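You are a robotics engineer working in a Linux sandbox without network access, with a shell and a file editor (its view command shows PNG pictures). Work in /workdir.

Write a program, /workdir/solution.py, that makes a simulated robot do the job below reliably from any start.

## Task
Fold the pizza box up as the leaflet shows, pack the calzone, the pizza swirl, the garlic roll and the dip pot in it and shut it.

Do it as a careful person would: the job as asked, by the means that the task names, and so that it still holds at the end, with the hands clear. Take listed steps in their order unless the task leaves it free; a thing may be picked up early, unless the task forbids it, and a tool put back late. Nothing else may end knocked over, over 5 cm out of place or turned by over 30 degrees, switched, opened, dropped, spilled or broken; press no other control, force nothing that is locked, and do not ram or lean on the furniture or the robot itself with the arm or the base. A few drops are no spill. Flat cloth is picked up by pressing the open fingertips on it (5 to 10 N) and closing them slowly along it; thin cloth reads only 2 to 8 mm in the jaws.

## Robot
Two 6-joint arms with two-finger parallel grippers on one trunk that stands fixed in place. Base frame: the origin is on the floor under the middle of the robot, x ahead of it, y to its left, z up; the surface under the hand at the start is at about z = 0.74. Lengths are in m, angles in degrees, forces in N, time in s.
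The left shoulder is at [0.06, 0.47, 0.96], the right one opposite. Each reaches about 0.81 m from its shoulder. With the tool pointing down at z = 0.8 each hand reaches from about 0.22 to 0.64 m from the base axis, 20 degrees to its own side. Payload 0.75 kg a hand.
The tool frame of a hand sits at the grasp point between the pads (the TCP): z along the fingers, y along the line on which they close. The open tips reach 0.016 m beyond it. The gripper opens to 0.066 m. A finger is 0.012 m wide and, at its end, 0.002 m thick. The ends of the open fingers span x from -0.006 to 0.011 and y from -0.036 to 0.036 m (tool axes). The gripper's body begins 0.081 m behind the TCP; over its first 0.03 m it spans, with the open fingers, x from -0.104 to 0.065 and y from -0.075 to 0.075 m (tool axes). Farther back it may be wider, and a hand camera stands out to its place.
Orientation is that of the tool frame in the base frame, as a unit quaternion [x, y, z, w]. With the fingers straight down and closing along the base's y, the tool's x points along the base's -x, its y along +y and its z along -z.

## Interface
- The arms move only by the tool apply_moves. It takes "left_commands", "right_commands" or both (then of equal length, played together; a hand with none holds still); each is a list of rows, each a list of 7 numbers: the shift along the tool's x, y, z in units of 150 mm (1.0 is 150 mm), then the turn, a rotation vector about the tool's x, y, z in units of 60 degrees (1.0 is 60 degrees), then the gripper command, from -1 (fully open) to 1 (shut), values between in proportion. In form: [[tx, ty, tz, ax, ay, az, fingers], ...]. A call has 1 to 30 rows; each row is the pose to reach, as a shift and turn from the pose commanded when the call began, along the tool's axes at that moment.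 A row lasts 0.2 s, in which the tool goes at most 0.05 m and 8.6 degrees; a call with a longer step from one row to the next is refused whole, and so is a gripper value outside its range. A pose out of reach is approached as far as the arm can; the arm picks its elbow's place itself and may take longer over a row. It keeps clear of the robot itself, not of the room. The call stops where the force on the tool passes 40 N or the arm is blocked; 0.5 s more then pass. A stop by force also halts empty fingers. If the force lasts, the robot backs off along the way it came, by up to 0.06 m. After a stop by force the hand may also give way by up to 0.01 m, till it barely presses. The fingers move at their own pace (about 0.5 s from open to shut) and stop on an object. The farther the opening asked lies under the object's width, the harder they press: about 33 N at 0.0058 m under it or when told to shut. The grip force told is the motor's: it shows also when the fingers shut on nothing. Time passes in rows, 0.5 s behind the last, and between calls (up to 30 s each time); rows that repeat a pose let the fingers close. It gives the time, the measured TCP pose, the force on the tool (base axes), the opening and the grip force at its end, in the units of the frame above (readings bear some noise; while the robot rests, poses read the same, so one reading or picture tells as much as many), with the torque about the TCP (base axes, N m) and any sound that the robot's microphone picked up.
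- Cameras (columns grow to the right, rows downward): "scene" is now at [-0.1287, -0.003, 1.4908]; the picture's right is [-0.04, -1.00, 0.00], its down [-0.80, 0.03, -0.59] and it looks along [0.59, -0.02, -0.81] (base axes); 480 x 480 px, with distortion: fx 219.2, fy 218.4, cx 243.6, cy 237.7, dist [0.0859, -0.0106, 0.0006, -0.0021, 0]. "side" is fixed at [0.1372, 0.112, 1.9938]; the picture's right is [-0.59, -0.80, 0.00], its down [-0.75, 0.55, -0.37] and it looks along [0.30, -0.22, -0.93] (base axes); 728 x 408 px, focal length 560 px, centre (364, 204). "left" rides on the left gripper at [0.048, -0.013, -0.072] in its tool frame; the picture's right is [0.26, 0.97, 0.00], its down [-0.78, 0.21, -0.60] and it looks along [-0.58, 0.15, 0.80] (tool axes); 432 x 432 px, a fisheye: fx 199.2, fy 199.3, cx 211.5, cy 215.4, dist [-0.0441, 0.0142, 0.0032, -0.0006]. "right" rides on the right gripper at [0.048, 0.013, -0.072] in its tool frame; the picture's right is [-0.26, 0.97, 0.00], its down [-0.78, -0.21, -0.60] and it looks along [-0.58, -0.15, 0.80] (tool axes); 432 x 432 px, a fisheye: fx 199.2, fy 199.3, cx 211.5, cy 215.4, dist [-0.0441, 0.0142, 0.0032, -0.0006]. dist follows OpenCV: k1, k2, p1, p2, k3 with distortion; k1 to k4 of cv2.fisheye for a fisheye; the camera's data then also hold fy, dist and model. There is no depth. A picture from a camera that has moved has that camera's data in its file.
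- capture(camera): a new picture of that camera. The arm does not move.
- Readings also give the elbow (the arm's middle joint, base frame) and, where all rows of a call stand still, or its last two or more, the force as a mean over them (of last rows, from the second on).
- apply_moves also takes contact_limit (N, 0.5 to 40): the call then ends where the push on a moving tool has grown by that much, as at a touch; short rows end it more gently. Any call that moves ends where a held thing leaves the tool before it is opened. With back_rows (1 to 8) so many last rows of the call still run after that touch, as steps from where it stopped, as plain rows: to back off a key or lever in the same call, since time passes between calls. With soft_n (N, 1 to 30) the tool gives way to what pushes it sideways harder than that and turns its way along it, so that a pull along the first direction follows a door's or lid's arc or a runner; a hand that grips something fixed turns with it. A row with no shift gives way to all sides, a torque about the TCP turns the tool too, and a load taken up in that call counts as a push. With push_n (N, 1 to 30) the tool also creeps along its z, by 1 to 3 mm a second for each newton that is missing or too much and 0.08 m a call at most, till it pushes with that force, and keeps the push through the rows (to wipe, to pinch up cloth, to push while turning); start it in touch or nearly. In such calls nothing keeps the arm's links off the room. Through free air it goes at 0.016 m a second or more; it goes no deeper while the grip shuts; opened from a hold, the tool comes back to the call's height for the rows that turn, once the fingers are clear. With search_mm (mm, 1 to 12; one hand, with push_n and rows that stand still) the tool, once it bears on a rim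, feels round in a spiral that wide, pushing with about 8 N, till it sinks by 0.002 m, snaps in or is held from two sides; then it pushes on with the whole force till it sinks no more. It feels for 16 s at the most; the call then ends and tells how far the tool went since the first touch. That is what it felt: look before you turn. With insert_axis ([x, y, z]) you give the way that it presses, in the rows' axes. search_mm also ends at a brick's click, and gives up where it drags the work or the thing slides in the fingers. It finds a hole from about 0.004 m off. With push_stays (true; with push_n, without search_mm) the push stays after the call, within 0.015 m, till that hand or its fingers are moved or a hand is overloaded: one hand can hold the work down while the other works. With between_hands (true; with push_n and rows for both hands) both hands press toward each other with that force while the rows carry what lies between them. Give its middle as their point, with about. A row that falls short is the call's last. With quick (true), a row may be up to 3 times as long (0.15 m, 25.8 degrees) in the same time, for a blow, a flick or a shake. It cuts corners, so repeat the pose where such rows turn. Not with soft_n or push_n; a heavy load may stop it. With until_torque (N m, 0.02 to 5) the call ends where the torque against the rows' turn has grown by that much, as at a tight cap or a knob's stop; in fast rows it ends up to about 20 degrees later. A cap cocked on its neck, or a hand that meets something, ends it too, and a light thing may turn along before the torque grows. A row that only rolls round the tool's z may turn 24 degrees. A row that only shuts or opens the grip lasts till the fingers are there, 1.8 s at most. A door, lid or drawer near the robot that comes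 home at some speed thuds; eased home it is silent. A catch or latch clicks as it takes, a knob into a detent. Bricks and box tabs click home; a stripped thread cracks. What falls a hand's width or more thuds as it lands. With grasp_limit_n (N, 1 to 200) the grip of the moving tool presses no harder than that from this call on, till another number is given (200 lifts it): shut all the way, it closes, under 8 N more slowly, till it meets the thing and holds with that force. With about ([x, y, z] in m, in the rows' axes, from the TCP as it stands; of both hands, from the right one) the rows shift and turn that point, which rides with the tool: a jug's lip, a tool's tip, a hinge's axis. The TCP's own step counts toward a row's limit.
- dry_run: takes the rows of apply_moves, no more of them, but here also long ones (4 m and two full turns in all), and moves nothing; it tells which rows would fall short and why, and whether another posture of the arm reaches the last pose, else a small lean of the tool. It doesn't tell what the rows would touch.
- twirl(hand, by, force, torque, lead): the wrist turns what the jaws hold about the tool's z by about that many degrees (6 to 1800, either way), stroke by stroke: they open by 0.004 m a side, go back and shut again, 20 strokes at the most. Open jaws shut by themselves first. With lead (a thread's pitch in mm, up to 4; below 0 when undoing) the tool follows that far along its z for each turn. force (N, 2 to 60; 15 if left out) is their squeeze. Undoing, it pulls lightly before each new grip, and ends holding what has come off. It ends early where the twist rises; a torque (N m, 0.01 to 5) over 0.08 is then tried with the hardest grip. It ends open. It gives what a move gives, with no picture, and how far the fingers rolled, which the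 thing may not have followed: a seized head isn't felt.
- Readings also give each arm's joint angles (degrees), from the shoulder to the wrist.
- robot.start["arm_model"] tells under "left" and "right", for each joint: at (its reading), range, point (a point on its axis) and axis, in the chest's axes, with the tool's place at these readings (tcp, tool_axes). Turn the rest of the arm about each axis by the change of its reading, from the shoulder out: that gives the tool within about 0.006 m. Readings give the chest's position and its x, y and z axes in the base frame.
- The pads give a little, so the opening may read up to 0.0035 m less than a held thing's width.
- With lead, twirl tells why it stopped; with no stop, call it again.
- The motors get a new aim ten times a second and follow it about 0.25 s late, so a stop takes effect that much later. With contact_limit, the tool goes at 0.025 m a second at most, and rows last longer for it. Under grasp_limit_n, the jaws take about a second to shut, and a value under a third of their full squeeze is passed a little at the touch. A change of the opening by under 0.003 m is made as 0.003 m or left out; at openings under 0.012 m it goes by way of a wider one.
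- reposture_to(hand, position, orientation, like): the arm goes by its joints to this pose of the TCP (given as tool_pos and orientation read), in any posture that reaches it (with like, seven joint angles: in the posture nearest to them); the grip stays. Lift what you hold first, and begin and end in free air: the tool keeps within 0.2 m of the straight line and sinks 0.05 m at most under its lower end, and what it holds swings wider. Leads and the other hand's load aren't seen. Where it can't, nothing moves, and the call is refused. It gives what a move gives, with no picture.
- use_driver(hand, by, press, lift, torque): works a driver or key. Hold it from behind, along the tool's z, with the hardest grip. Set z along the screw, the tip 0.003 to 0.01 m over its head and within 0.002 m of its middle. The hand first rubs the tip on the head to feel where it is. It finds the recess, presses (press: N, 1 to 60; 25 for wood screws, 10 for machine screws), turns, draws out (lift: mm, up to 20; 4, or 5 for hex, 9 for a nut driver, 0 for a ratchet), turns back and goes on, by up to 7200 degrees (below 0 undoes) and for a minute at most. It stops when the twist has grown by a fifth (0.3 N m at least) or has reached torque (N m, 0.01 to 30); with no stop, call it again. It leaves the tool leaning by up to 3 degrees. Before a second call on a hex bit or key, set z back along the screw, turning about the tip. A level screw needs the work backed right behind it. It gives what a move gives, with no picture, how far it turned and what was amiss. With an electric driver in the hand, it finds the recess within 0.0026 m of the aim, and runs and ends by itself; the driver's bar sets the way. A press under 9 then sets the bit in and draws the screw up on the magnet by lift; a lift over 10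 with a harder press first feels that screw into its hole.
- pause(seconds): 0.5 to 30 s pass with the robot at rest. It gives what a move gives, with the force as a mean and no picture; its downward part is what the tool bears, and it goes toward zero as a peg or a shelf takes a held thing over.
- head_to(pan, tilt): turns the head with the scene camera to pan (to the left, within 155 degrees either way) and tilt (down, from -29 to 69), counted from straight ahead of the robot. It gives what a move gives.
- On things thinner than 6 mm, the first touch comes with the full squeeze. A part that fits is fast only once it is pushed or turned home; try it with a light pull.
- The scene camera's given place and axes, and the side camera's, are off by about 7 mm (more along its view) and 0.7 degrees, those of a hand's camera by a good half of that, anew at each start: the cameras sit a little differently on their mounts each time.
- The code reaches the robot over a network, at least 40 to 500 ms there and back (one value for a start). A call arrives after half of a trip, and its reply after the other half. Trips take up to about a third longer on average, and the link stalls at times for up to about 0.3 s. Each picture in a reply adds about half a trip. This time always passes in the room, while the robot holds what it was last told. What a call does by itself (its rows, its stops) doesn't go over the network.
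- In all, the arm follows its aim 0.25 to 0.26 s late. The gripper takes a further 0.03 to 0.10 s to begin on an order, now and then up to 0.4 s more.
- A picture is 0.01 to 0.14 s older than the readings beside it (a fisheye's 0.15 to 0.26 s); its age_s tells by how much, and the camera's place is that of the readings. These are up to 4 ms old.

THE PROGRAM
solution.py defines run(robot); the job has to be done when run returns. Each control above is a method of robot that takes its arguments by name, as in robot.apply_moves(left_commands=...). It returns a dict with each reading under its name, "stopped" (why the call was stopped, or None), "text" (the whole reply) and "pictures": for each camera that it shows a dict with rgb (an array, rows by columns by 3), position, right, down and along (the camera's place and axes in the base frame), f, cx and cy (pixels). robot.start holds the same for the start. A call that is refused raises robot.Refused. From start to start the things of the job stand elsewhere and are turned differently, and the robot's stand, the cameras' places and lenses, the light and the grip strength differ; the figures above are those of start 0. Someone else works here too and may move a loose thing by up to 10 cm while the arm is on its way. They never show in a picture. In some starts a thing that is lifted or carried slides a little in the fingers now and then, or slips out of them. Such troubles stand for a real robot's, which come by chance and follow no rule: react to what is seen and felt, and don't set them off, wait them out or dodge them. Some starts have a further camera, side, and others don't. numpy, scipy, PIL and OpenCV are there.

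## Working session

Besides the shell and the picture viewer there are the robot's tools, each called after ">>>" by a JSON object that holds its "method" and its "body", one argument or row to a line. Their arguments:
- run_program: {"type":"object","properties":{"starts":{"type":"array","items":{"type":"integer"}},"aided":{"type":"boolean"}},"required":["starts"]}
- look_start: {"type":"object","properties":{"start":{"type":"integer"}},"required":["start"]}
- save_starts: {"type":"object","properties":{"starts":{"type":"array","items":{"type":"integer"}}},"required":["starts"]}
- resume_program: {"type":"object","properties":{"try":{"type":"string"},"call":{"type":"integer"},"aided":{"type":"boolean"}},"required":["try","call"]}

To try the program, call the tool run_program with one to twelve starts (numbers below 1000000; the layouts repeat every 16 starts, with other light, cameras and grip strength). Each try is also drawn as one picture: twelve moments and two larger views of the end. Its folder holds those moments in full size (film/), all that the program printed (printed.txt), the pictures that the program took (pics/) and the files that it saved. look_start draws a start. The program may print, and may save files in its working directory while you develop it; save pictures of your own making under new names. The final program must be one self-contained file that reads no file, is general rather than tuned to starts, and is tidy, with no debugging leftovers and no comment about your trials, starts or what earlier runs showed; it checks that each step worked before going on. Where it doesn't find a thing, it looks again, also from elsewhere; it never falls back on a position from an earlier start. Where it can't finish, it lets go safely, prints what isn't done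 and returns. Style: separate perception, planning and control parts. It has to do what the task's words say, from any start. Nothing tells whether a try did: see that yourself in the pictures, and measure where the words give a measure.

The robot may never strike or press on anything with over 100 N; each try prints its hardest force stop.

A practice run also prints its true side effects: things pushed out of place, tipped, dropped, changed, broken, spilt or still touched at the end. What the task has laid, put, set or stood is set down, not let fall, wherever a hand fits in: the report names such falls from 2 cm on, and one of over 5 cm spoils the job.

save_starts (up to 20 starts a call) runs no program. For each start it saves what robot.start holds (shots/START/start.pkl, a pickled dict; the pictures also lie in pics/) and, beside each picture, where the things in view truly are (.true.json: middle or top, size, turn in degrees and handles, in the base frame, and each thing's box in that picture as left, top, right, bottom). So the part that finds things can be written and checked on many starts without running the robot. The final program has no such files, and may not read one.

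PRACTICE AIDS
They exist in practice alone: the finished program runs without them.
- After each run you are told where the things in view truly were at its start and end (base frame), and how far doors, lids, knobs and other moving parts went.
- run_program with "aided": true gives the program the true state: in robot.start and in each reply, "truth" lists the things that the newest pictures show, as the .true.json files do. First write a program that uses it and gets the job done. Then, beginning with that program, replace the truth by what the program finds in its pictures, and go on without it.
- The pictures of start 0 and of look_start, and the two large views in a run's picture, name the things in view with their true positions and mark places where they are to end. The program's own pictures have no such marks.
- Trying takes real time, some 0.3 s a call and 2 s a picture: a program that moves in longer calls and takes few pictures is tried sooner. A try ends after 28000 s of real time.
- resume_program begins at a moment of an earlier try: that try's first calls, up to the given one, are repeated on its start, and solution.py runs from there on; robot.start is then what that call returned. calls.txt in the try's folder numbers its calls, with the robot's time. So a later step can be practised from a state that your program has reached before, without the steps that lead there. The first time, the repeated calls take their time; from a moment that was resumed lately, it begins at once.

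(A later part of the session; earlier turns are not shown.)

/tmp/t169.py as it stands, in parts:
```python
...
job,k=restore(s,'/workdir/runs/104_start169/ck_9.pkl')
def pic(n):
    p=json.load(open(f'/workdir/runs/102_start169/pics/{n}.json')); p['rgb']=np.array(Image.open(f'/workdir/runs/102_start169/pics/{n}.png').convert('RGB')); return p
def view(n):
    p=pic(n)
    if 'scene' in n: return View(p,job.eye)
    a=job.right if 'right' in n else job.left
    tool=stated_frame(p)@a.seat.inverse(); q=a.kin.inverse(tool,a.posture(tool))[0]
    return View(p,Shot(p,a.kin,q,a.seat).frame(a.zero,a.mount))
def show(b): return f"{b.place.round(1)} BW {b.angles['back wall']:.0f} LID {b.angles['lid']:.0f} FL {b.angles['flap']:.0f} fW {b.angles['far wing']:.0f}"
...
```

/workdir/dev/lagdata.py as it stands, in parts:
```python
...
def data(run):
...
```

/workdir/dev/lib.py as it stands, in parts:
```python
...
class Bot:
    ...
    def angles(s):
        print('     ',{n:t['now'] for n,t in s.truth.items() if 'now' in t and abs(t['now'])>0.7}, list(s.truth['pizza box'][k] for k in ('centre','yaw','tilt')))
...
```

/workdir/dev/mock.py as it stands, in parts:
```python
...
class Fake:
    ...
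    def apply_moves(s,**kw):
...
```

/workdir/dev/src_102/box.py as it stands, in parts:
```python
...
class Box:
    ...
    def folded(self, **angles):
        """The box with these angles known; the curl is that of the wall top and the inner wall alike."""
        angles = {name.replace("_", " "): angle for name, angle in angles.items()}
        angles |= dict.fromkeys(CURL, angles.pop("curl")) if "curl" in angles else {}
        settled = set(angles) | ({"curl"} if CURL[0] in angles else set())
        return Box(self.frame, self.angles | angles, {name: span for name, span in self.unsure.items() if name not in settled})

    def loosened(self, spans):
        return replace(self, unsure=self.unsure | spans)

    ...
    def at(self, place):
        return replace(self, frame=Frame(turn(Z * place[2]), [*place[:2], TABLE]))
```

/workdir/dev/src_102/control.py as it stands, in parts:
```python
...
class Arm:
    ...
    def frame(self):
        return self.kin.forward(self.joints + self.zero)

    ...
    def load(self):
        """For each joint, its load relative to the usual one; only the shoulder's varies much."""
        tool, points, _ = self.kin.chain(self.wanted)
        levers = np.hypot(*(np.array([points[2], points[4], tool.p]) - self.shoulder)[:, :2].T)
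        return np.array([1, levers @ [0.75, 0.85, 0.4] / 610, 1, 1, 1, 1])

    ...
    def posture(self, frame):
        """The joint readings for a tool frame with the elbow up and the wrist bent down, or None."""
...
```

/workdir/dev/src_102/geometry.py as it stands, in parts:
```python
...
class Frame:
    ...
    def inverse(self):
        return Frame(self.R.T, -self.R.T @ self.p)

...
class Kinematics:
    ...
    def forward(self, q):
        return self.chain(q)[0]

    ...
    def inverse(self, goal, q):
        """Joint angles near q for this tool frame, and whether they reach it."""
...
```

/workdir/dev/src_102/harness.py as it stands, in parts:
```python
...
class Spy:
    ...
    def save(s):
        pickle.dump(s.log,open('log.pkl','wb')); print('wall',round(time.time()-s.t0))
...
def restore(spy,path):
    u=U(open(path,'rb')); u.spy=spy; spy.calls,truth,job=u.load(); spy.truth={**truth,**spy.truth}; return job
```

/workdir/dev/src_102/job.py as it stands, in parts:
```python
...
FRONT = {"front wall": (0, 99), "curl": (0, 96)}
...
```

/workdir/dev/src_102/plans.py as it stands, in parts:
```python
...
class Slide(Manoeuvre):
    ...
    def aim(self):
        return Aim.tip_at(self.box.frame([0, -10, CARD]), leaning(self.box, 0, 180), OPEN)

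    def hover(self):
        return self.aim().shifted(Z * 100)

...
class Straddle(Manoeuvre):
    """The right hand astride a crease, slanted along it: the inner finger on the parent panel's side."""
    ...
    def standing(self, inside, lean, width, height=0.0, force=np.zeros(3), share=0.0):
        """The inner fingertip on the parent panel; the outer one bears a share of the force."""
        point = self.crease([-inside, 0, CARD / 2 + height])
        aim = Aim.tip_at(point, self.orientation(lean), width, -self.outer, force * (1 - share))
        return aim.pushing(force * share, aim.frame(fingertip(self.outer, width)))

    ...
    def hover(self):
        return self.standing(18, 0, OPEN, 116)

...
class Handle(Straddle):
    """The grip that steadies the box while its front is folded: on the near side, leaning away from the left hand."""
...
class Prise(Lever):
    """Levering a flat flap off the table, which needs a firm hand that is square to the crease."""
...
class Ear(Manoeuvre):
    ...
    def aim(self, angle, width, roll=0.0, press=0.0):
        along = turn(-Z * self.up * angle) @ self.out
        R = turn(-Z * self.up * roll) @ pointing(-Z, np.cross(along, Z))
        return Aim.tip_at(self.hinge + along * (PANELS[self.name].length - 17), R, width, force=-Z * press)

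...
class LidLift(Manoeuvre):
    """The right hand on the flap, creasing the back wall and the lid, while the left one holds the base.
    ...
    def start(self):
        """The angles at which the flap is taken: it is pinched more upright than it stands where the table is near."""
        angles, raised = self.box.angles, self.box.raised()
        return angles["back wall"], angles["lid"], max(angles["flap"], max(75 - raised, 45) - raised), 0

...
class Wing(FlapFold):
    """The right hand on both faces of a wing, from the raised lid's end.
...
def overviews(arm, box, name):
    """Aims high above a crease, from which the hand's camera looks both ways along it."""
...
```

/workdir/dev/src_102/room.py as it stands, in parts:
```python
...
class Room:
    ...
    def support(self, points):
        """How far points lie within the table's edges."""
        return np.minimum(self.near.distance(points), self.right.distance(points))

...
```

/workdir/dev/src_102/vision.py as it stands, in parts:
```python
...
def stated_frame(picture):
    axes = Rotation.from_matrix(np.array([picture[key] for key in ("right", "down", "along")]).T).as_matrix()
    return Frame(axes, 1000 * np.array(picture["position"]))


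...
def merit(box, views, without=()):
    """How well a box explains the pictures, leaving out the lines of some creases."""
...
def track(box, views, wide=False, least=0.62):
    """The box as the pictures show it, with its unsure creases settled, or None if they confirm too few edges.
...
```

```bash
cd /workdir; cat > /tmp/t5.py <<'E'
exec(open('/tmp/t169.py').read().split("if __name__")[0])
fits,job.eye=pickle.load(open('/tmp/cal169.pkl','rb'))
for a,f in zip(job.arms,fits): a.zero,a.mount=f
a=job.right
for n in ('787_right','790_right','815_right','818_right','821_right','847_right','867_right','871_right'):
    p=pic(n); tool=stated_frame(p)@a.seat.inverse(); q=a.kin.inverse(tool,a.posture(tool))[0]; true=a.kin.forward(q+a.zero)
    print(n,true.p.round(),round(true.yaw),true.R[:,2].round(2))
b=job.box.at([338.3,-130.6,10.2]).folded(back_wall=0,lid=0,flap=70,far_wing=0)
print('hover for prior',LidLift(b,0).hover().frame.p.round())
for fl in range(44,100,6):
  for bw in (0,3):
    v=[view('847_right')]
    c=track(b.folded(flap=fl,back_wall=bw),v); print(fl,bw,show(c) if c else None,np.round(support(c,v),2) if c else '',round(merit(c,v)) if c else '')
ims=[Image.open(f'/workdir/runs/102_start169/pics/{n}.png').convert('RGB') for n in ('818_right','821_right','838_left','847_right','867_right','871_right')]
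o=Image.new('RGB',(432*3,864))
for i,m in enumerate(ims): o.paste(m,(432*(i%3),432*(i//3)))
o.save('/tmp/o.png')
E
time python /tmp/t5.py
```

```text
787_right [ 396. -578.  931.] -176 [ 0.  0. -1.]
790_right [ 397. -567.  874.] -177 [-0.  0. -1.]
815_right [ 394. -581.  930.] 3 [-0.  0. -1.]
818_right [ 395. -582.  931.] -177 [-0. -0. -1.]
821_right [ 488. -233.  876.] -87 [ 0. -0. -1.]
847_right [ 395. -431.  871.] -173 [ 0.  0. -1.]
867_right [ 385. -353. 1056.] -175 [ 0. -0. -1.]
871_right [ 500. -435.  947.] -173 [-0.   0.6 -0.8]
hover for prior [ 392. -417.  869.]
44 0 [ 339.8 -131.4    9.8] BW 0 LID 0 FL 44 fW 0 [163.    0.8] 53
44 3 None  
50 0 [ 339.8 -131.2    9.8] BW 0 LID 0 FL 50 fW 0 [163.    0.8] 52
50 3 None  
56 0 [ 339.5 -130.3    9.8] BW 0 LID 0 FL 56 fW 0 [226.    0.8] 53
56 3 [ 338.9 -128.2   10.2] BW 3 LID 0 FL 56 fW 0 [223.    0.6] 32
62 0 [ 339.4 -129.9    9.8] BW 0 LID 0 FL 62 fW 0 [226.    0.8] 60
62 3 [ 338.8 -127.8   10.2] BW 3 LID 0 FL 62 fW 0 [225.    0.7] 37
68 0 [ 339.4 -130.     9.8] BW 0 LID 0 FL 68 fW 0 [226.    0.9] 62
68 3 [ 338.9 -127.9    8.7] BW 3 LID 0 FL 68 fW 0 [227.    0.7] 43
74 0 [ 339.6 -130.5    9.8] BW 0 LID 0 FL 74 fW 0 [226.    0.9] 76
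74 3 [ 339.8 -131.2    8.7] BW 3 LID 0 FL 74 fW 0 [229.    0.7] 38
80 0 [ 339.6 -130.3    9.8] BW 0 LID 0 FL 80 fW 0 [226.    0.8] 56
80 3 [ 338.8 -128.1    8.8] BW 3 LID 0 FL 80 fW 0 [227.    0.6] 30
86 0 [ 339.5 -130.3    9.8] BW 0 LID 0 FL 86 fW 0 [226.    0.8] 53
86 3 None  
92 0 [ 339.6 -130.4    9.8] BW 0 LID 0 FL 92 fW 0 [226.    0.8] 54
92 3 None  
98 0 [ 339.6 -130.5    9.8] BW 0 LID 0 FL 98 fW 0 [226.    0.8] 54
98 3 [ 339.4 -128.4   10.5] BW 3 LID 0 FL 98 fW 0 [223.    0.7] 38
real	0m6.808s
user	0m6.857s
sys	0m0.136s
```

View /tmp/o.png

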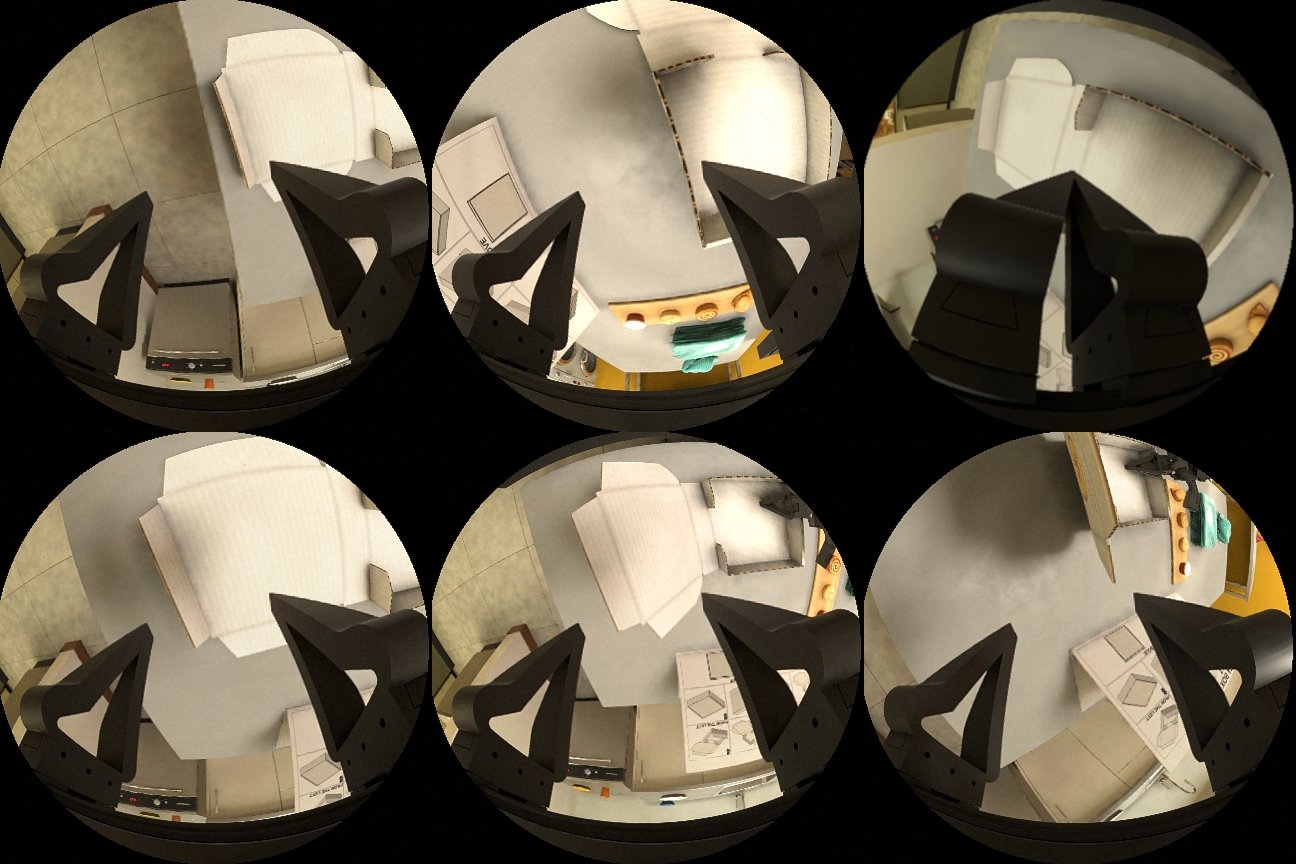

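```bash
cd /workdir; cat src/control.py; cat > /tmp/t6.py <<'E'
exec(open('/tmp/t169.py').read().split("if __name__")[0])
f=open('/workdir/runs/104_start169/data.pkl','rb'); a=job.right
while True:
    try: d=pickle.load(f)
    except EOFError: break
    if d[0]=='look' and d[3].angles['front wall']>80 and d[3].angles['flap']>-30:
        p,fr=d[2][0]; b=d[3]
        if p.get('model')=='fisheye':
            tool=fr@(a.seat@a.mount).inverse() if isinstance(a.mount,Frame) else fr@a.seat.inverse()
            print(d[1],len(d[2]),show(b),'tool',tool.p.round(),round(tool.yaw),'LidLift hover',LidLift(b,0).hover().frame.p.round(),round(LidLift(b,0).hover().frame.yaw))
E
python /tmp/t6.py
```

```text
from plans import *

# ---------------------------------------------------------------------------
# Control: the arms
# ---------------------------------------------------------------------------

JOINT_STIFFNESS = np.array([58, 345, 295, 13, 48, 36.0])
JOINT_FRICTION = np.array([0.25, 0.15, 0.37, 0.3, 0.22, 0.3])


class Arm:
    """One arm, in true coordinates.

    `zero` holds the calibrated errors of the joint readings. Commands lead the wanted joint angles
    by the friction lag of each joint and by the give that the wanted wrench causes.
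    """

    def __init__(self, robot, name):
        self.robot, self.name, self.reply = robot, name, robot.start
        chest = Frame(np.array(robot.start["chest axes"]).T, 1000 * np.array(robot.start["chest position"]))
        self.kin = Kinematics(robot.start["arm_model"][name], Frame(p=chest.p))
        self.shoulder = self.kin.points[1]
        self.zero, self.mount = np.zeros(6), Frame()
        self.seat = self.reading.inverse() @ stated_frame(robot.start["pictures"][name])
        self.sag = np.array([0, -0.35, 0, 0, 0, 0])
        self.engaged, self.adrift, self.clicks = False, False, 0
        self.restart(self.width)

    def restart(self, width, commanded=None):
        """Go on from the measured pose, which after a stop is also the commanded one."""
        self.commanded = commanded or self.reading
        self.wanted = self.joints
        self.lead = np.zeros(6)
        self.aim = Aim(self.frame, width)

    def calibrate(self, zero, mount):
        self.zero, self.mount = zero, mount
        self.aim = replace(self.aim, frame=self.kin.forward(self.wanted + zero))

    def call(self, control, **arguments):
        self.reply = getattr(self.robot, control)(**arguments)
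        self.clicks += str(self.reply.get("heard")).count("click")

    def sensed(self, key):
        return self.reply[f"{self.name}_{key}"]

    @property
    def reading(self):
        return Frame(Rotation.from_quat(self.sensed("orientation")).as_matrix(),
                     1000 * np.array(self.sensed("tool_pos")))

    @property
    def joints(self):
        return self.kin.inverse(self.reading, np.array(self.sensed("joint angles"))[Kinematics.JOINTS])[0]

    @property
    def frame(self):
        return self.kin.forward(self.joints + self.zero)

    @property
    def width(self):
        return 1000 * self.sensed("grip_width")

    @property
    def force(self):
        return np.array(self.reply.get(f"{self.name}_mean force", self.sensed("ft_force")))

    def contact_force(self):
        """The force on the tool after a move, less what the friction of shoulder and elbow adds to the reading."""
        falling, rising = self.lag
        shoulder, elbow = ((2 * self.lead - falling - rising) / (rising - falling))[1:3].clip(-1, 1)
        return self.force - 6 * shoulder * Z - 6.5 * elbow * unit((self.aim.frame.p - self.shoulder) * [1, 1, 0])

    @property
    def load(self):
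        """For each joint, its load relative to the usual one; only the shoulder's varies much."""
        tool, points, _ = self.kin.chain(self.wanted)
        levers = np.hypot(*(np.array([points[2], points[4], tool.p]) - self.shoulder)[:, :2].T)
        return np.array([1, levers @ [0.75, 0.85, 0.4] / 610, 1, 1, 1, 1])

    @property
    def lag(self):
        """How far each joint stays behind its command when falling and when rising."""
        load = self.load
        return self.sag * load + np.outer([-1, 1], JOINT_FRICTION + [0, 0.48 * load[1], 0, 0, 0, 0])

    def turnover(self, change):
        """By how much the lead changes with a change of the wanted joint angles."""
        return np.clip(np.abs(change) / 0.15, 0, 1) * (np.where(change < 0, *self.lag) - self.lead)

    def surge(self, frame):
        """The downward push that the lead adds on the way to a nearby frame, where the shoulder turns round."""
        change = self.kin.inverse(frame, self.wanted + self.zero)[0] - self.zero - self.wanted
        return max(0, 1000 * JOINT_STIFFNESS[1] * np.radians(self.turnover(change)[1]) / norm((frame.p - self.shoulder)[:2]))

    def tip(self, side=0):
        return self.frame(fingertip(side, self.width))

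    def solve(self, path, q=None):
        """The aims and joint readings along a path, closer where a joint turns fast; None if the arm cannot follow."""
        q = (self.wanted if q is None else q) + self.zero
        aims, angles, ahead = [replace(self.aim, frame=self.kin.forward(q))], [], path[::-1]
        while ahead:
            following, reached = self.kin.inverse(ahead[-1].frame, q)
            if reached and np.abs(following - q).max() < 20:
                q = following
                aims.append(ahead.pop())
                angles.append(q - self.zero)
                continue
            between = aims[-1].way_to(ahead[-1], 0.5, 0.15)
            if len(between) < 2:
                return None
            ahead.append(between[len(between) // 2 - 1])
        return aims[1:], angles

    def posture(self, frame):
        """The joint readings for a tool frame with the elbow up and the wrist bent down, or None."""
        away = frame(-WRIST * Z) - self.shoulder
        upper, forearm = np.degrees(link_slopes(away))
        q = np.array([atan2(away[1], away[0]) * self.kin.axes[0][2], 78.8 - upper, 11.2 + upper - forearm, 0, 0, 0])
        pitch = np.cross(self.kin.forward(q).R[:, 2], frame.R[:, 2])
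        for joint, column, wanted in ((3, 1, pitch), (4, 2, frame.R[:, 2]), (5, 1, frame.R[:, 1])):
            tool, _, axes = self.kin.chain(q)
            q[joint] = atan2(np.cross(tool.R[:, column], wanted) @ axes[joint], tool.R[:, column] @ wanted)
        q, reached = self.kin.inverse(frame, q)
        return q - self.zero if reached else None

    def flight(self, aim, start):
        """The aims and joint readings on a way joint by joint, no lower or farther ahead than its ends; or None."""
        goal, first = self.posture(aim.frame), self.kin.forward(start + self.zero)
        if goal is None:
            return None
        shares = np.linspace(0, 1, 2 + int(max(np.abs(goal - start).max() / 7, norm(aim.frame.p - first.p) / 40)))[1:]
        angles = [start + (goal - start) * s for s in shares]
        for i, q in enumerate(angles):
            frame = self.kin.forward(q + self.zero)
            shift = (X * min(0, max(aim.frame.p[0], first.p[0]) + 20 - frame.p[0])
                     + Z * max(0, min(aim.frame.p[2], first.p[2]) - frame.p[2]))
            if norm(shift) > 5:
                angles[i] = self.kin.inverse(frame.shifted(shift), q + self.zero)[0] - self.zero
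        return [Aim(self.kin.forward(q + self.zero), aim.width) for q in angles], angles

    def fly(self, aim):
        flight = self.flight(aim, self.wanted)
        if flight is None:
            raise Failure(f"the {self.name} arm cannot reach {np.round(aim.frame.p)}")
        self.play(*flight, 0)

    def move(self, *aims, step=25, swing=6, hold=1, **options):
        """Go through the aims on straight lines."""
        path = []
        for aim in aims:
            path += (path[-1] if path else self.aim).way_to(aim, step, swing)
        way = self.solve(path)
        if way is None:
            raise Failure(f"the {self.name} arm cannot reach {np.round(aims[-1].frame.p)}")
        self.play(*way, hold, **options)

    def reach(self, *aims, **options):
        """Move to a point in free air and get there exactly."""
        self.move(*aims, **options)
        self.learn()
        self.settle()

    def grip(self, width, rows=4, **options):
        self.move(replace(self.aim, width=width), hold=rows, **options)

    def wait(self, seconds):
        self.call("pause", seconds=seconds)

    def play(self, path, angles, hold, **options):
        rows, self.travel = [], np.zeros(6)
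        for aim, q in zip(path, angles):
            change, self.wanted = q - self.wanted, q
            self.travel = np.where(change * self.travel < 0, 0, self.travel) + change
            self.lead = self.lead + self.turnover(change)
            rows.append(self.row(aim))
        self.aim = path[-1]
        self.send(rows + rows[-1:] * hold, **options)

    def row(self, aim):
        give = np.degrees(self.kin.jacobian(self.wanted + self.zero)[1].T @ aim.wrench / JOINT_STIFFNESS)
        return Aim(self.kin.forward(self.wanted + self.lead + give), aim.width)

    def send(self, rows, **options):
        """Play commands. A stop for a thing that left the fingers is passed over: holds are checked by the opening."""
        stops = 0
        while rows:
            steps = []
            for row in rows:
                steps += (steps[-1] if steps else Aim(self.commanded, row.width)).way_to(row, 48, 8.3)
            batch, rows, back = steps[:30], steps[30:], self.commanded.inverse()
            commands = [[*(back @ row.frame).p / 150, *turn_vector((back @ row.frame).R) / 60,
                         float(np.clip(1 - 2 * row.width / OPEN, -1, 1))] for row in batch]
            self.call("apply_moves", **{f"{self.name}_commands": commands}, **options)
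            self.commanded, stop = batch[-1].frame, self.reply["stopped"] or ""
            slip = re.search(r"row (\d+).*held thing left", stop)
            short = self.short_row()
            if slip and stops < 4:
                self.commanded, rows, stops = self.reading, batch[min(int(slip[1]), len(batch)) - 1:] + rows, stops + 1
            elif stop:
                self.restart(batch[-1].width)
                raise Failure(f"the {self.name} arm {stop}")
            elif short:
                self.commanded, self.adrift = batch[min(short, len(batch)) - 1].frame, True
                if norm(self.commanded.p - (batch + rows)[-1].frame.p) > 8:
                    self.restart(batch[-1].width, self.commanded)
                    raise Failure(f"the {self.name} arm fell short")
                return

    def short_row(self):
        """The number of the row that fell short in the last call, or None."""
        found = re.search(r"as far as the arm can: row (\d+)", self.reply["text"])
        return found and int(found[1])

    def realign(self):
        """After a row that fell short, make the robot's commanded pose the one that is kept here."""
        if self.adrift:
            with suppress(self.robot.Refused):
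                self.call("reposture_to", hand=self.name, position=list(self.commanded.p / 1000),
                          orientation=list(Rotation.from_matrix(self.commanded.R).as_quat()),
                          like=list(self.sensed("joint angles")))
                self.adrift = False

    def learn(self):
        """Learn the joints' sag from a move through free air."""
        surprise = self.lead + self.wanted - self.joints - np.where(self.travel < 0, *self.lag)
        self.sag += 0.4 * surprise / self.load * ((np.abs(self.travel) > 0.3) & (np.abs(surprise) < 2))
        self.travel = np.zeros(6)

    def settle(self, tries=2, tolerance=0.8):
        """Nudge the joints that fell short."""
        for _ in range(tries):
            error = self.aim.frame.inverse() @ self.frame
            if self.short_row() or norm(error.p) < tolerance and norm(turn_vector(error.R)) < 0.4:
                break
            short = self.wanted - self.joints
            lead = self.lead + short
            lead = np.where(short > 0, np.maximum(lead, self.lag[1]), np.minimum(lead, self.lag[0]))
            self.lead = self.lead + np.clip(np.abs(short) / 0.15, 0, 1) * (lead - self.lead)
            self.send([self.row(self.aim)] * 2)

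    def rest(self):
        """Take the lead out of the command, so that the arm does not creep on while it stands."""
        self.lead = self.lag.mean(0)
        self.send([self.row(self.aim)])

    def shoot(self):
        """A picture from the hand's camera, taken at rest."""
        self.wait(0.5)
        picture = self.robot.capture(camera=self.name)["pictures"][self.name]
        return Shot(picture, self.kin, self.kin.inverse(stated_frame(picture) @ self.seat.inverse(), self.joints)[0], self.seat)

    def view(self):
        shot = self.shoot()
        return View(shot.picture, shot.frame(self.zero, self.mount))
553 1 [ 367.5 -116.2    8.6] BW 0 LID 0 FL 0 fW 5 tool [ 417. -455.  873.] -172 LidLift hover [ 413. -404.  869.] -171
586 2 [ 365.6 -113.4    9. ] BW 0 LID 0 FL 0 fW 5 tool [ 420. -463.  927.] 29 LidLift hover [ 414. -400.  869.] -171
589 1 [ 369.4 -116.7    8.7] BW 0 LID 0 FL 24 fW 5 tool [ 422. -455.  874.] -171 LidLift hover [ 416. -404.  869.] -171
614 2 [ 369.  -116.7    8.5] BW 0 LID 0 FL 24 fW 5 tool [ 421. -468.  929.] 28 LidLift hover [ 415. -404.  869.] -171
617 1 [ 370.7 -114.7    8.6] BW 0 LID 0 FL 45 fW 5 tool [ 425. -453.  876.] -172 LidLift hover [ 417. -402.  869.] -171
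643 2 [ 370.2 -114.4    8.5] BW 0 LID 0 FL 45 fW 5 tool [ 421. -467.  928.] 28 LidLift hover [ 416. -402.  869.] -171
646 1 [ 372.2 -114.8    8.9] BW 0 LID 0 FL 79 fW 5 tool [ 478. -101.  873.] -82 LidLift hover [ 420. -402.  869.] -171
663 1 [ 347. -160.   10.] BW 0 LID 0 FL 79 fW 5 tool [ 312. -132.  874.] -145 LidLift hover [ 400. -446.  869.] -170
671 1 [ 344.9 -163.1   11. ] BW 0 LID 0 FL 79 fW 5 tool [ 401. -448.  868.] -168 LidLift hover [ 403. -448.  869.] -169
692 2 [ 347.3 -163.8   10.5] BW 42 LID 14 FL -5 fW 5 tool [ 387. -364. 1054.] -170 LidLift hover [ 386. -358. 1053.] -170
695 1 [ 348.  -163.1    9.7] BW 39 LID 18 FL 0 fW 5 tool [ 505. -410.  971.] -167 LidLift hover [ 384. -357. 1053.] -170
709 1 [ 349.7 -161.6    9. ] BW 39 LID 18 FL 0 fW 88 tool [ 470. -376.  997.] -84 LidLift hover [ 383. -356. 1053.] -171
712 1 [ 347.5 -164.8    9.3] BW 42 LID 9 FL 0 fW 87 tool [ 281. -462.  956.] -171 LidLift hover [ 384. -372. 1044.] -171
727 1 [ 345.7 -164.9    9.7] BW 42 LID 9 FL 0 fW 87 tool [ 300. -430.  985.] 102 LidLift hover [ 384. -372. 1044.] -170
730 1 [ 347.7 -164.5   10.3] BW 41 LID 6 FL 0 fW 87 tool [ 390. -385. 1037.] -170 LidLift hover [ 390. -382. 1034.] -170
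746 1 [ 347.8 -162.7    9.9] BW 42 LID 14 FL 76 fW 87 tool [ 386. -359. 1056.] -170 LidLift hover [ 384. -357. 1053.] -170
```

```bash
cd /workdir; cat > /tmp/t7.py <<'E'
exec(open('/tmp/t169.py').read().split("if __name__")[0])
fits,job.eye=pickle.load(open('/tmp/cal169.pkl','rb'))
for a,f in zip(job.arms,fits): a.zero,a.mount=f
a=job.right
def q_of(n):
    p=pic(n); tool=stated_frame(p)@a.seat.inverse(); return a.kin.inverse(tool,a.posture(tool))[0]
def cmp(n,aim): print(n,'joint error',(q_of(n)-a.posture(aim.frame)).round(1))
b=job.box.at([370,-260,3]).folded(back_wall=0,lid=0,flap=0,far_wing=0)
for pair,nxt in ((('727_right','730_right'),'733_right'),(('784_right','787_right'),'790_right'),(('815_right','818_right'),'821_right')):
    V=[view(n) for n in pair]
    c=track(b.loosened({'flap':(0,100)}),V,True)
    print(pair,show(c) if c else None)
    if c:
        b=c
        cmp(nxt,Straddle(b,0,'flap').hover()); cmp(nxt,Straddle(b,0,'far side').hover())
b=b.at([338.3,-130.6,10.2]); cmp('847_right',LidLift(b,0).hover())
b=b.at([339.4,-129.8,9.8]).folded(back_wall=42,lid=14); cmp('867_right',LidLift(b,0).hover())
b=b.at([350,-130.9,6.8]).folded(back_wall=30,lid=22); cmp('871_right',Wing(b,0,'far wing').hover())
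E
python /tmp/t7.py; cat runs/102_start169/printed.txt; ls runs/102_start169/film
```

```text
('727_right', '730_right') [ 423.5 -216.4    0.5] BW 0 LID 0 FL 19 fW 0
733_right joint error [ 39.1  28.4 -48.3  -1.2  20.3 -46.6]
733_right joint error [-3.2  0.2 -0.7 -1.2  0.9  1.1]
('784_right', '787_right') [ 360.6 -207.2    7. ] BW 0 LID 0 FL 39 fW 0
790_right joint error [-3.6 -0.2  0.7  0.3 -0.3 -0.1]
790_right joint error [-50.6 -23.4  38.    0.3 -14.4  42.8]
('815_right', '818_right') [ 365. -219.    7.] BW 0 LID 0 FL 76 fW 0
821_right joint error [ 44.1  21.8 -35.3  -2.3  13.9 -41.1]
821_right joint error [-3.2  0.2 -0.5 -2.3  0.7  1.6]
847_right joint error [-3.1 -0.5  0.2  1.3 -0.2 -0.3]
867_right joint error [-3.8 -0.9  0.5 -2.  -0.5  0.6]
871_right joint error [-4.4  0.8  0.4 -0.3 -0.1 -5.3]
Stopped because the box is not where it was. Not done: shut the lid.
00_0s.png
01_75s.png
02_126s.png
03_257s.png
04_521s.png
05_745s.png
06_1022s.png
07_1267s.png
08_1722s.png
09_2156s.png
10_2173s.png
11_2189s.png
```

```bash
cd /workdir; grep -c . runs/102_start169/calls.txt; grep -v "apply_moves$\|pause$\|capture$" runs/102_start169/calls.txt | head -20; grep -n capture runs/102_start169/calls.txt | awk '{print $1,$2}' | sed 's/^[0-9]*://' > /tmp/caps.txt; ls runs/102_start169/pics | grep png | sed 's/.png//' | sort -n | tail -n +5 > /tmp/pn.txt; paste /tmp/caps.txt /tmp/pn.txt | sed -n 52,90p; grep -l reposture runs/102_*/calls.txt; grep -c reposture runs/09[5-9]_*/calls.txt
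```

```text
1173
3 5.9 s head_to
362 657.2	407_left
370 669.1	416_right
385 700.9	431_right
388 707.0	435_right
404 739.7	451_right
407 746.2	455_right
423 782.5	471_right
428 793.5	477_right
445 821.6	494_left
453 834.7	503_right
469 865.3	519_right
474 877.2	525_right
490 898.7	541_right
504 918.7	556_left
527 964.6	579_right
530 971.9	583_right
533 979.6	586_right
547 1000.0	600_left
588 1074.9	642_right
591 1082.2	646_right
594 1089.4	649_right
607 1108.8	662_left
623 1141.8	679_right
639 1165.5	695_right
670 1210.8	727_right
673 1218.2	730_right
676 1225.4	733_right
689 1249.5	746_right
702 1270.0	760_right
726 1309.0	784_right
729 1316.3	787_right
732 1319.5	790_right
756 1356.3	815_right
759 1363.5	818_right
762 1370.6	821_right
779 1399.3	838_left
787 1409.3	847_right
807 1453.9	867_right
808 1454.1	868_scene
runs/095_start96/calls.txt:1
runs/096_start96/calls.txt:0
runs/097_start96/calls.txt:0
runs/098_start144/calls.txt:0
runs/098_start145/calls.txt:0
runs/098_start146/calls.txt:0
runs/098_start148/calls.txt:0
runs/098_start149/calls.txt:0
runs/098_start151/calls.txt:0
runs/098_start152/calls.txt:1
runs/098_start153/calls.txt:0
runs/098_start154/calls.txt:0
runs/098_start156/calls.txt:0
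runs/099_start149/calls.txt:0
```

```bash
cd /workdir; cat > /tmp/t8.py <<'E'
exec(open('/tmp/t7.py').read().split("b=job.box.at")[0])
b=job.box.at([400,-230,3]).folded(back_wall=0,lid=0,flap=0,far_wing=0)
for n,kinds in (('695_right',[lambda b:Straddle(b,0,'flap')]),('679_right',[lambda b:Straddle(b,0,'far side'),lambda b:Straddle(b,0,'near side')]),('746_right',[lambda b:Straddle(b,0,'far side'),lambda b:Straddle(b,0,'near side'),lambda b:Straddle(b,0,'flap')]),('760_right',[lambda b:Straddle(b,0,'flap')])):
    c=track(b,[view(n)],True); print(n,show(c) if c else None)
    if c:
        for k in kinds: cmp(n,k(c).hover())
b=b.folded(front_wall=60,curl=40).loosened(FRONT)
for pair,nxt in ((('579_right','583_right'),'586_right'),(('642_right','646_right'),'649_right')):
    c=track(b,[view(n) for n in pair],True); print(pair,show(c) if c else None)
    if c: cmp(nxt,Handle(c).hover())
E
python /tmp/t8.py; sed -n 636,672p runs/102_start169/calls.txt | tr '\n' ';'
```

```text
695_right [ 410.4 -202.2    2.5] BW 0 LID 0 FL 0 fW 0
695_right joint error [-0.2 -0.5  0.7  2.1 -0.6 -0.7]
679_right [ 408.9 -243.4    2.5] BW 0 LID 0 FL 0 fW 0
679_right joint error [-0.  -1.2  0.8 -0.9 -0.4  0.7]
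679_right joint error [-15.7  29.5 -48.6  -0.9  18.2 -14.9]
746_right [ 393.  -206.6    4.3] BW 0 LID 0 FL 0 fW 0
746_right joint error [-6.4  4.  -6.7 -0.5  2.6  0.8]
746_right joint error [-23.2  33.9 -55.4  -0.5  21.4 -15.9]
746_right joint error [ 37.8  29.7 -49.3  -0.6  19.5 -45. ]
760_right [ 357.8 -203.5    7.4] BW 0 LID 0 FL 0 fW 0
760_right joint error [-3.7  3.7 -3.8  1.4  0.9  1.4]
('579_right', '583_right') [ 383.3 -244.4    7.5] BW 0 LID 0 FL 0 fW 0
586_right joint error [-0.  -0.2  0.2 -0.1 -0.1  0.2]
('642_right', '646_right') [ 371.5 -119.6    9.3] BW 0 LID 0 FL 0 fW 0
649_right joint error [ 0.2 -0.  -0.  -0.5 -0.1  0.4]
636 1159.7 s apply_moves;637 1164.2 s apply_moves;638 1165.3 s pause;639 1165.5 s capture;640 1167.7 s apply_moves;641 1168.7 s apply_moves;642 1169.8 s apply_moves;643 1170.9 s apply_moves;644 1172.0 s apply_moves;645 1173.0 s apply_moves;646 1174.9 s apply_moves;647 1176.7 s apply_moves;648 1178.0 s apply_moves;649 1179.5 s apply_moves;650 1180.7 s apply_moves;651 1182.6 s apply_moves;652 1183.5 s apply_moves;653 1184.5 s apply_moves;654 1186.0 s apply_moves;655 1186.8 s apply_moves;656 1188.2 s apply_moves;657 1189.3 s apply_moves;658 1190.3 s apply_moves;659 1191.2 s apply_moves;660 1192.3 s apply_moves;661 1193.4 s apply_moves;662 1194.4 s apply_moves;663 1195.7 s apply_moves;664 1197.3 s apply_moves;665 1200.9 s pause;666 1202.6 s apply_moves;667 1204.1 s apply_moves;668 1209.5 s apply_moves;669 1210.7 s pause;670 1210.8 s capture;671 1216.8 s apply_moves;672 1218.0 s pause;
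```

```bash
cd /workdir; cat > solution.py <<'E'
def run(robot):
    print(robot.start.get("stopped")); print(robot.start["text"][:900])
    r=robot.apply_moves(right_commands=[[0,0,0,0,0,0,1-2*robot.start["right_grip_width"]/0.066]]*4)
    for k in ("right_tool_pos","right_ft_force","right_joint angles"): print(k,robot.start[k],r[k])
E
```

```text
(no output)
```

>>> {"method": "resume_program", "body": {
  "try": "102_start169",
  "call": 666,
  "aided": true
}}

```text
start 169: the program ran to its end; ended at 1204 s after 1 calls; force stops 1, the hardest at 40 N; side effects: none; picture: runs/106_start169/film.png
truly, at the start (base frame, m): pizza box middle [0.403, -0.21, 0.741], turned 172.0 degrees; calzone middle [0.349, 0.12, 0.762], turned -84.0 degrees; pizza box inside top [0.403, -0.211, 0.743], turned 172.0 degrees; pizza swirl middle [0.429, 0.12, 0.76], turned -50.0 degrees; garlic roll middle [0.509, 0.121, 0.762], turned -90.0 degrees; dip pot middle [0.587, 0.122, 0.762], turned -80.0 degrees; pizza box right front ear middle [0.307, -0.072, 0.741], turned to -0.0 degrees (shut 90.0, open 0.0); pizza box right side middle [0.289, -0.193, 0.741], turned to 0.0 degrees (shut 90.0, open 0.0); pizza box front wall middle [0.421, -0.09, 0.741], turned to -0.0 degrees (shut 90.0, open 0.0); pizza box wall top middle [0.425, -0.063, 0.741], turned to -0.0 degrees (shut 90.0, open 0.0); pizza box inner wall middle [0.429, -0.036, 0.741], turned to 0.0 degrees (shut 90.0, open 0.0); pizza box right back ear middle [0.272, -0.312, 0.741], turned to 0.0 degrees (shut 90.0, open 0.0); pizza box back wall middle [0.386, -0.329, 0.741], turned to -0.0 degrees (shut 90.0, open 0.0); pizza box left front ear middle [0.535, -0.105, 0.741], turned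 to -0.0 degrees (shut 90.0, open 0.0); pizza box left side middle [0.518, -0.226, 0.741], turned to 0.0 degrees (shut 90.0, open 0.0); pizza box left back ear middle [0.5, -0.345, 0.741], turned to 0.0 degrees (shut 90.0, open 0.0)
truly, at the end (base frame, m): pizza box middle [0.424, -0.217, 0.742], turned -179.0 degrees; calzone middle [0.349, 0.12, 0.762], turned -84.0 degrees; pizza box inside top [0.424, -0.219, 0.743], turned -179.0 degrees; pizza swirl middle [0.429, 0.12, 0.76], turned -50.0 degrees; garlic roll middle [0.509, 0.121, 0.762], turned -90.0 degrees; dip pot middle [0.587, 0.122, 0.762], turned -80.0 degrees; pizza box lid flap middle [0.428, -0.564, 0.747], turned to 17.7 degrees (shut 90.0, open 0.0); pizza box lid middle [0.427, -0.453, 0.741], turned to 0.0 degrees (shut 90.0, open 0.0); pizza box right lid wing middle [0.321, -0.458, 0.742], turned to 0.7 degrees (shut 90.0, open 0.0); pizza box left lid wing middle [0.533, -0.456, 0.742], turned to 0.2 degrees (shut 90.0, open 0.0); pizza box back wall middle [0.426, -0.338, 0.742], turned to -0.0 degrees (shut 90.0, open 0.0); pizza box right back ear middle [0.361, -0.314, 0.765], turned to 83.6 degrees (shut 90.0, open 0.0); pizza box left back ear middle [0.49, -0.312, 0.766], turned to 84.6 degrees (shut 90.0, open 0.0); folded class t-shirt middle [0.426, 0.323, 0.791], turned -90.0 degrees; folded class t-shirt middle [0.428, 0.33, 0.771], turned -89.0 degrees; folded class t-shirt middle [0.416, 0.324, 0.75], turned -91.0 degrees
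truly, parts that move: pizza box right front ear turns from 90 (shut) to 0 (open) degrees: -0 at the start, -37.9 to 162.7 on the way, 89.6 at the end; pizza box right side turns from 90 (shut) to 0 (open) degrees: 0 at the start, 0 to 150.5 on the way, 91.1 at the end; pizza box front wall turns from 90 (shut) to 0 (open) degrees: -0 at the start, -1.4 to 90.7 on the way, 89.5 at the end; pizza box wall top turns from 90 (shut) to 0 (open) degrees: -0 at the start, -0.1 to 98.1 on the way, 80.7 at the end; pizza box inner wall turns from 90 (shut) to 0 (open) degrees: 0 at the start, 0 to 109.1 on the way, 98.3 at the end; pizza box right back ear turns from 90 (shut) to 0 (open) degrees: 0 at the start, -38.4 to 160.2 on the way, 83.6 at the end; pizza box back wall turns from 90 (shut) to 0 (open) degrees: -0 at the start, -2.2 to 4.7 on the way, -0 at the end; pizza box left front ear turns from 90 (shut) to 0 (open) degrees: -0 at the start, -27.8 to 161.9 on the way, 89.6 at the end
None
clock: 1202.6
left_tool_pos: [0.3304, 0.4892, 1.0426]
left_orientation: [0.016, 1.0, -0.016, 0.02]
left_ft_force: [0.4, 0.0, 0.5]
left_mean force: [0.63, -0.26, -0.07]
left_torque: [-0.01, 0.01, 0.02]
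left_grip_width: 0.066
left_finger_force: 0.0
left_joint angles: [-5.6, -17.9, 0.0, 112.0, 2.1, 83.9, -7.7]
left_elbow: [0.0249, 0.467, 1.264]
right_tool_pos: [0.4301, -0.568, 0.7758]
right_orientation: [0.032, 0.964, -0.265, 0.014]
right_ft_force: [1.8, -0.4, -6.2]
right_mean force: [1.71, -0.04, -5.54]
right_torque: [0.08, -0.16, 0.04]
right_grip_width: 0.0601
right_finger_force: 0.1
right_joint angles: [0.7, 28.9, 0.0, 116.3, -46.3, 45.0, 40.9]
right_elbow: [0.2571, -0.4679, 1.194]
right joints allow a turn about the tool's z of: [130.0, -210.0]
chest position: [0.0001, -0.0, 0.9599]
chest axes: [[1.0, 0.0, 0.0], [0.0, 1.0, 0.0], [0.0, 0.0, 1.0]]
head pan, tilt: [-12.1, 54.1]
stops so fa
right_tool_pos [0.4301, -0.568, 0.7758] [0.4302, -0.568, 0.776]
right_ft_force [1.8, -0.4, -6.2] [2.6, -0.4, -6.4]
right_joint angles [0.7, 28.9, 0.0, 116.3, -46.3, 45.0, 40.9] [0.7, 28.9, 0.0, 116.3, -46.3, 45.0, 40.9]
```

```bash
cd /workdir; cat > /tmp/t9.py <<'E'
exec(open('/tmp/t7.py').read().split("b=job.box.at")[0])
b=job.box.at([410.4,-202.2,2.5]).folded(back_wall=0,lid=0,flap=0,far_wing=0)
for n in ('727_right','730_right'):
    print(q_of(n).round(1))
    for aim in overviews(a,b,'flap'): cmp(n,aim)
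for lean in (0,30): print(a.posture(Prise(b,0,'flap').standing(18,lean,60).frame).round(1))
import glob
for f in sorted(glob.glob('/workdir/runs/098_*/ck_1[0-9].pkl'))[::6]:
    j,k=restore(s,f); print(f[-22:],j.right.sag.round(2),j.left.sag.round(2))
E
python /tmp/t9.py; sed -n 667,680p runs/102_start169/calls.txt | tr '\n' ';'; grep -n "def restore" -A12 src/*.py
```

```text
[-16.7   8.4 105.1  -0.9  67.1 168.2]
727_right joint error [-4.1 -0.   0.3  0.8 -0.1 -0.4]
727_right joint error [ -4.1  -0.    0.4   0.9  -0.2 179.5]
[-16.7   8.2 104.8  -1.   67.4 -11.5]
730_right joint error [  -4.1   -0.1    0.     0.7    0.2 -180.2]
730_right joint error [-4.1 -0.2  0.1  0.8  0.1 -0.2]
[-10.6  28.4 114.1  -1.8  38.   -9.3]
[  6.7  29.5 116.3 -46.   46.3  42.9]
098_start144/ck_10.pkl [-0.1 -0.4  0.1 -0.8 -0.1  0. ] [-0.3 -0.4  0.4  1.  -0.5 -1.1]
098_start144/ck_16.pkl [-0.2 -0.5  0.7 -0.6 -0.8 -0.1] [ 0.  -0.4  0.4 -0.2 -0.2  0.1]
098_start146/ck_11.pkl [ 1.1  1.1 -0.7 -1.9 -0.2  1.8] [-0.1 -0.2 -0.3  0.1  0.1 -0.3]
098_start146/ck_17.pkl [ 0.1  0.4  0.5 -1.3 -0.6  0.4] [ 0.2  0.  -0.2 -0.1 -0.   0.1]
098_start148/ck_15.pkl [ 0.  -0.4 -0.1 -0.4 -0.1  0.2] [-0.  -0.5  0.2  0.3 -0.4 -0.1]
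098_start149/ck_13.pkl [ 1.6  1.8  0.1 -0.3 -0.7  0.2] [-0.  -0.6  0.5  0.1 -0.2  0. ]
098_start151/ck_11.pkl [ 0.1 -0.6 -0.4 -0.1 -0.   0.6] [-0.3 -0.6  0.5  1.  -0.7 -1.1]
098_start151/ck_17.pkl [-0.  -0.6 -0.3 -0.1  0.3  0. ] [-0.1 -0.5  0.6  1.  -0.8 -1.2]
098_start152/ck_15.pkl [ 0.2  0.  -1.2 -0.4  0.8  0.1] [ 0.2 -0.7  0.5 -0.1 -0.7 -0.2]
098_start153/ck_13.pkl [-0.2 -0.6  0.5 -0.7 -0.5  0. ] [-0.  -0.4  0.2  0.2 -0.4 -0.1]
098_start154/ck_11.pkl [ 0.  -0.2 -0.6 -0.3  0.1  0.3] [-0.3 -0.5  0.4  0.4 -0.5 -0.5]
098_start154/ck_17.pkl [-0.  -0.5 -0.3 -0.2  0.1  0.2] [ 0.  -0.3  0.2  0.1 -0.3 -0.2]
098_start156/ck_15.pkl [-0.2 -0.4 -0.3 -0.1  0.2 -0.2] [-0.1 -0.7  0.2  0.1 -0.2 -0.2]
667 1204.1 s apply_moves;668 1209.5 s apply_moves;669 1210.7 s pause;670 1210.8 s capture;671 1216.8 s apply_moves;672 1218.0 s pause;673 1218.2 s capture;674 1224.1 s apply_moves;675 1225.2 s pause;676 1225.4 s capture;677 1227.6 s apply_moves;678 1228.6 s apply_moves;679 1229.7 s apply_moves;680 1231.2 s apply_moves;src/harness.py:38:def restore(spy,path):
src/harness.py-39-    u=U(open(path,'rb')); u.spy=spy; spy.calls,truth,job=u.load(); spy.truth={**truth,**spy.truth}; return job
```

```bash
cd /workdir; cat > solution.py <<'E'
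def run(robot):
    t=robot.start["text"]
    print("STOPPED",robot.start.get("stopped")); print("\n".join(l for l in t.split("\n") if not l.startswith(("left","chest","head","truth"))) [:700])
E
```

```text
(no output)
```

>>> {"method": "resume_program", "body": {
  "try": "102_start169",
  "call": 665,
  "aided": true
}}

```text
start 169: the program ran to its end; ended at 1201 s after 0 calls; force stops 1, the hardest at 40 N; side effects: pizza box lid is still touched; pizza box flap is still touched; picture: runs/107_start169/film.png
truly, at the start (base frame, m): pizza box middle [0.403, -0.21, 0.741], turned 172.0 degrees; calzone middle [0.349, 0.12, 0.762], turned -84.0 degrees; pizza box inside top [0.403, -0.211, 0.743], turned 172.0 degrees; pizza swirl middle [0.429, 0.12, 0.76], turned -50.0 degrees; garlic roll middle [0.509, 0.121, 0.762], turned -90.0 degrees; dip pot middle [0.587, 0.122, 0.762], turned -80.0 degrees; pizza box right front ear middle [0.307, -0.072, 0.741], turned to -0.0 degrees (shut 90.0, open 0.0); pizza box right side middle [0.289, -0.193, 0.741], turned to 0.0 degrees (shut 90.0, open 0.0); pizza box front wall middle [0.421, -0.09, 0.741], turned to -0.0 degrees (shut 90.0, open 0.0); pizza box wall top middle [0.425, -0.063, 0.741], turned to -0.0 degrees (shut 90.0, open 0.0); pizza box inner wall middle [0.429, -0.036, 0.741], turned to 0.0 degrees (shut 90.0, open 0.0); pizza box right back ear middle [0.272, -0.312, 0.741], turned to 0.0 degrees (shut 90.0, open 0.0); pizza box back wall middle [0.386, -0.329, 0.741], turned to -0.0 degrees (shut 90.0, open 0.0); pizza box left front ear middle [0.535, -0.105, 0.741], turned to -0.0 degrees (shut 90.0, open 0.0); pizza box left side middle [0.518, -0.226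, 0.741], turned to 0.0 degrees (shut 90.0, open 0.0); pizza box left back ear middle [0.5, -0.345, 0.741], turned to 0.0 degrees (shut 90.0, open 0.0)
truly, at the end (base frame, m): pizza box middle [0.424, -0.213, 0.742], turned -180.0 degrees; calzone middle [0.349, 0.12, 0.762], turned -84.0 degrees; pizza box inside top [0.424, -0.215, 0.743], turned -180.0 degrees; pizza swirl middle [0.429, 0.12, 0.76], turned -50.0 degrees; garlic roll middle [0.509, 0.121, 0.762], turned -90.0 degrees; dip pot middle [0.587, 0.122, 0.762], turned -80.0 degrees; pizza box lid flap middle [0.425, -0.556, 0.754], turned to 39.2 degrees (shut 90.0, open 0.0); pizza box lid middle [0.424, -0.45, 0.741], turned to -0.0 degrees (shut 90.0, open 0.0); pizza box right lid wing middle [0.319, -0.453, 0.742], turned to 0.7 degrees (shut 90.0, open 0.0); pizza box left lid wing middle [0.53, -0.453, 0.741], turned to 0.2 degrees (shut 90.0, open 0.0); pizza box back wall middle [0.424, -0.334, 0.741], turned to -0.0 degrees (shut 90.0, open 0.0); pizza box right back ear middle [0.36, -0.31, 0.765], turned to 83.6 degrees (shut 90.0, open 0.0); pizza box left back ear middle [0.489, -0.309, 0.766], turned to 84.6 degrees (shut 90.0, open 0.0); folded class t-shirt middle [0.426, 0.323, 0.791], turned -90.0 degrees; folded class t-shirt middle [0.428, 0.33, 0.771], turned -89.0 degrees; pizza box right side middle [0.333, -0.213, 0.766], turned to 91.1 degrees (shut 90.0, open 0.0)
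truly, parts that move: pizza box right front ear turns from 90 (shut) to 0 (open) degrees: -0 at the start, -37.9 to 162.7 on the way, 89.6 at the end; pizza box right side turns from 90 (shut) to 0 (open) degrees: 0 at the start, 0 to 150.5 on the way, 91.1 at the end; pizza box front wall turns from 90 (shut) to 0 (open) degrees: -0 at the start, -1.4 to 90.7 on the way, 89.5 at the end; pizza box wall top turns from 90 (shut) to 0 (open) degrees: -0 at the start, -0.1 to 98.1 on the way, 80.7 at the end; pizza box inner wall turns from 90 (shut) to 0 (open) degrees: 0 at the start, 0 to 109.1 on the way, 98.3 at the end; pizza box right back ear turns from 90 (shut) to 0 (open) degrees: 0 at the start, -38.4 to 160.2 on the way, 83.6 at the end; pizza box back wall turns from 90 (shut) to 0 (open) degrees: -0 at the start, -2.2 to 4.7 on the way, -0 at the end; pizza box left front ear turns from 90 (shut) to 0 (open) degrees: -0 at the start, -27.8 to 161.9 on the way, 89.6 at the end
STOPPED None
clock: 1200.9
right_tool_pos: [0.4287, -0.5436, 0.7693]
right_orientation: [0.034, 0.971, -0.238, 0.01]
right_ft_force: [0.0, -8.0, 29.4]
right_mean force: [-0.12, -7.65, 29.23]
right_torque: [0.49, -0.16, 0.16]
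right_grip_width: 0.0481
right_finger_force: 5.9
right_joint angles: [3.0, 29.1, 0.0, 116.2, -41.6, 44.2, 39.6]
right_elbow: [0.2581, -0.4599, 1.193]
stops so far: 1, the hardest at 40 N
```

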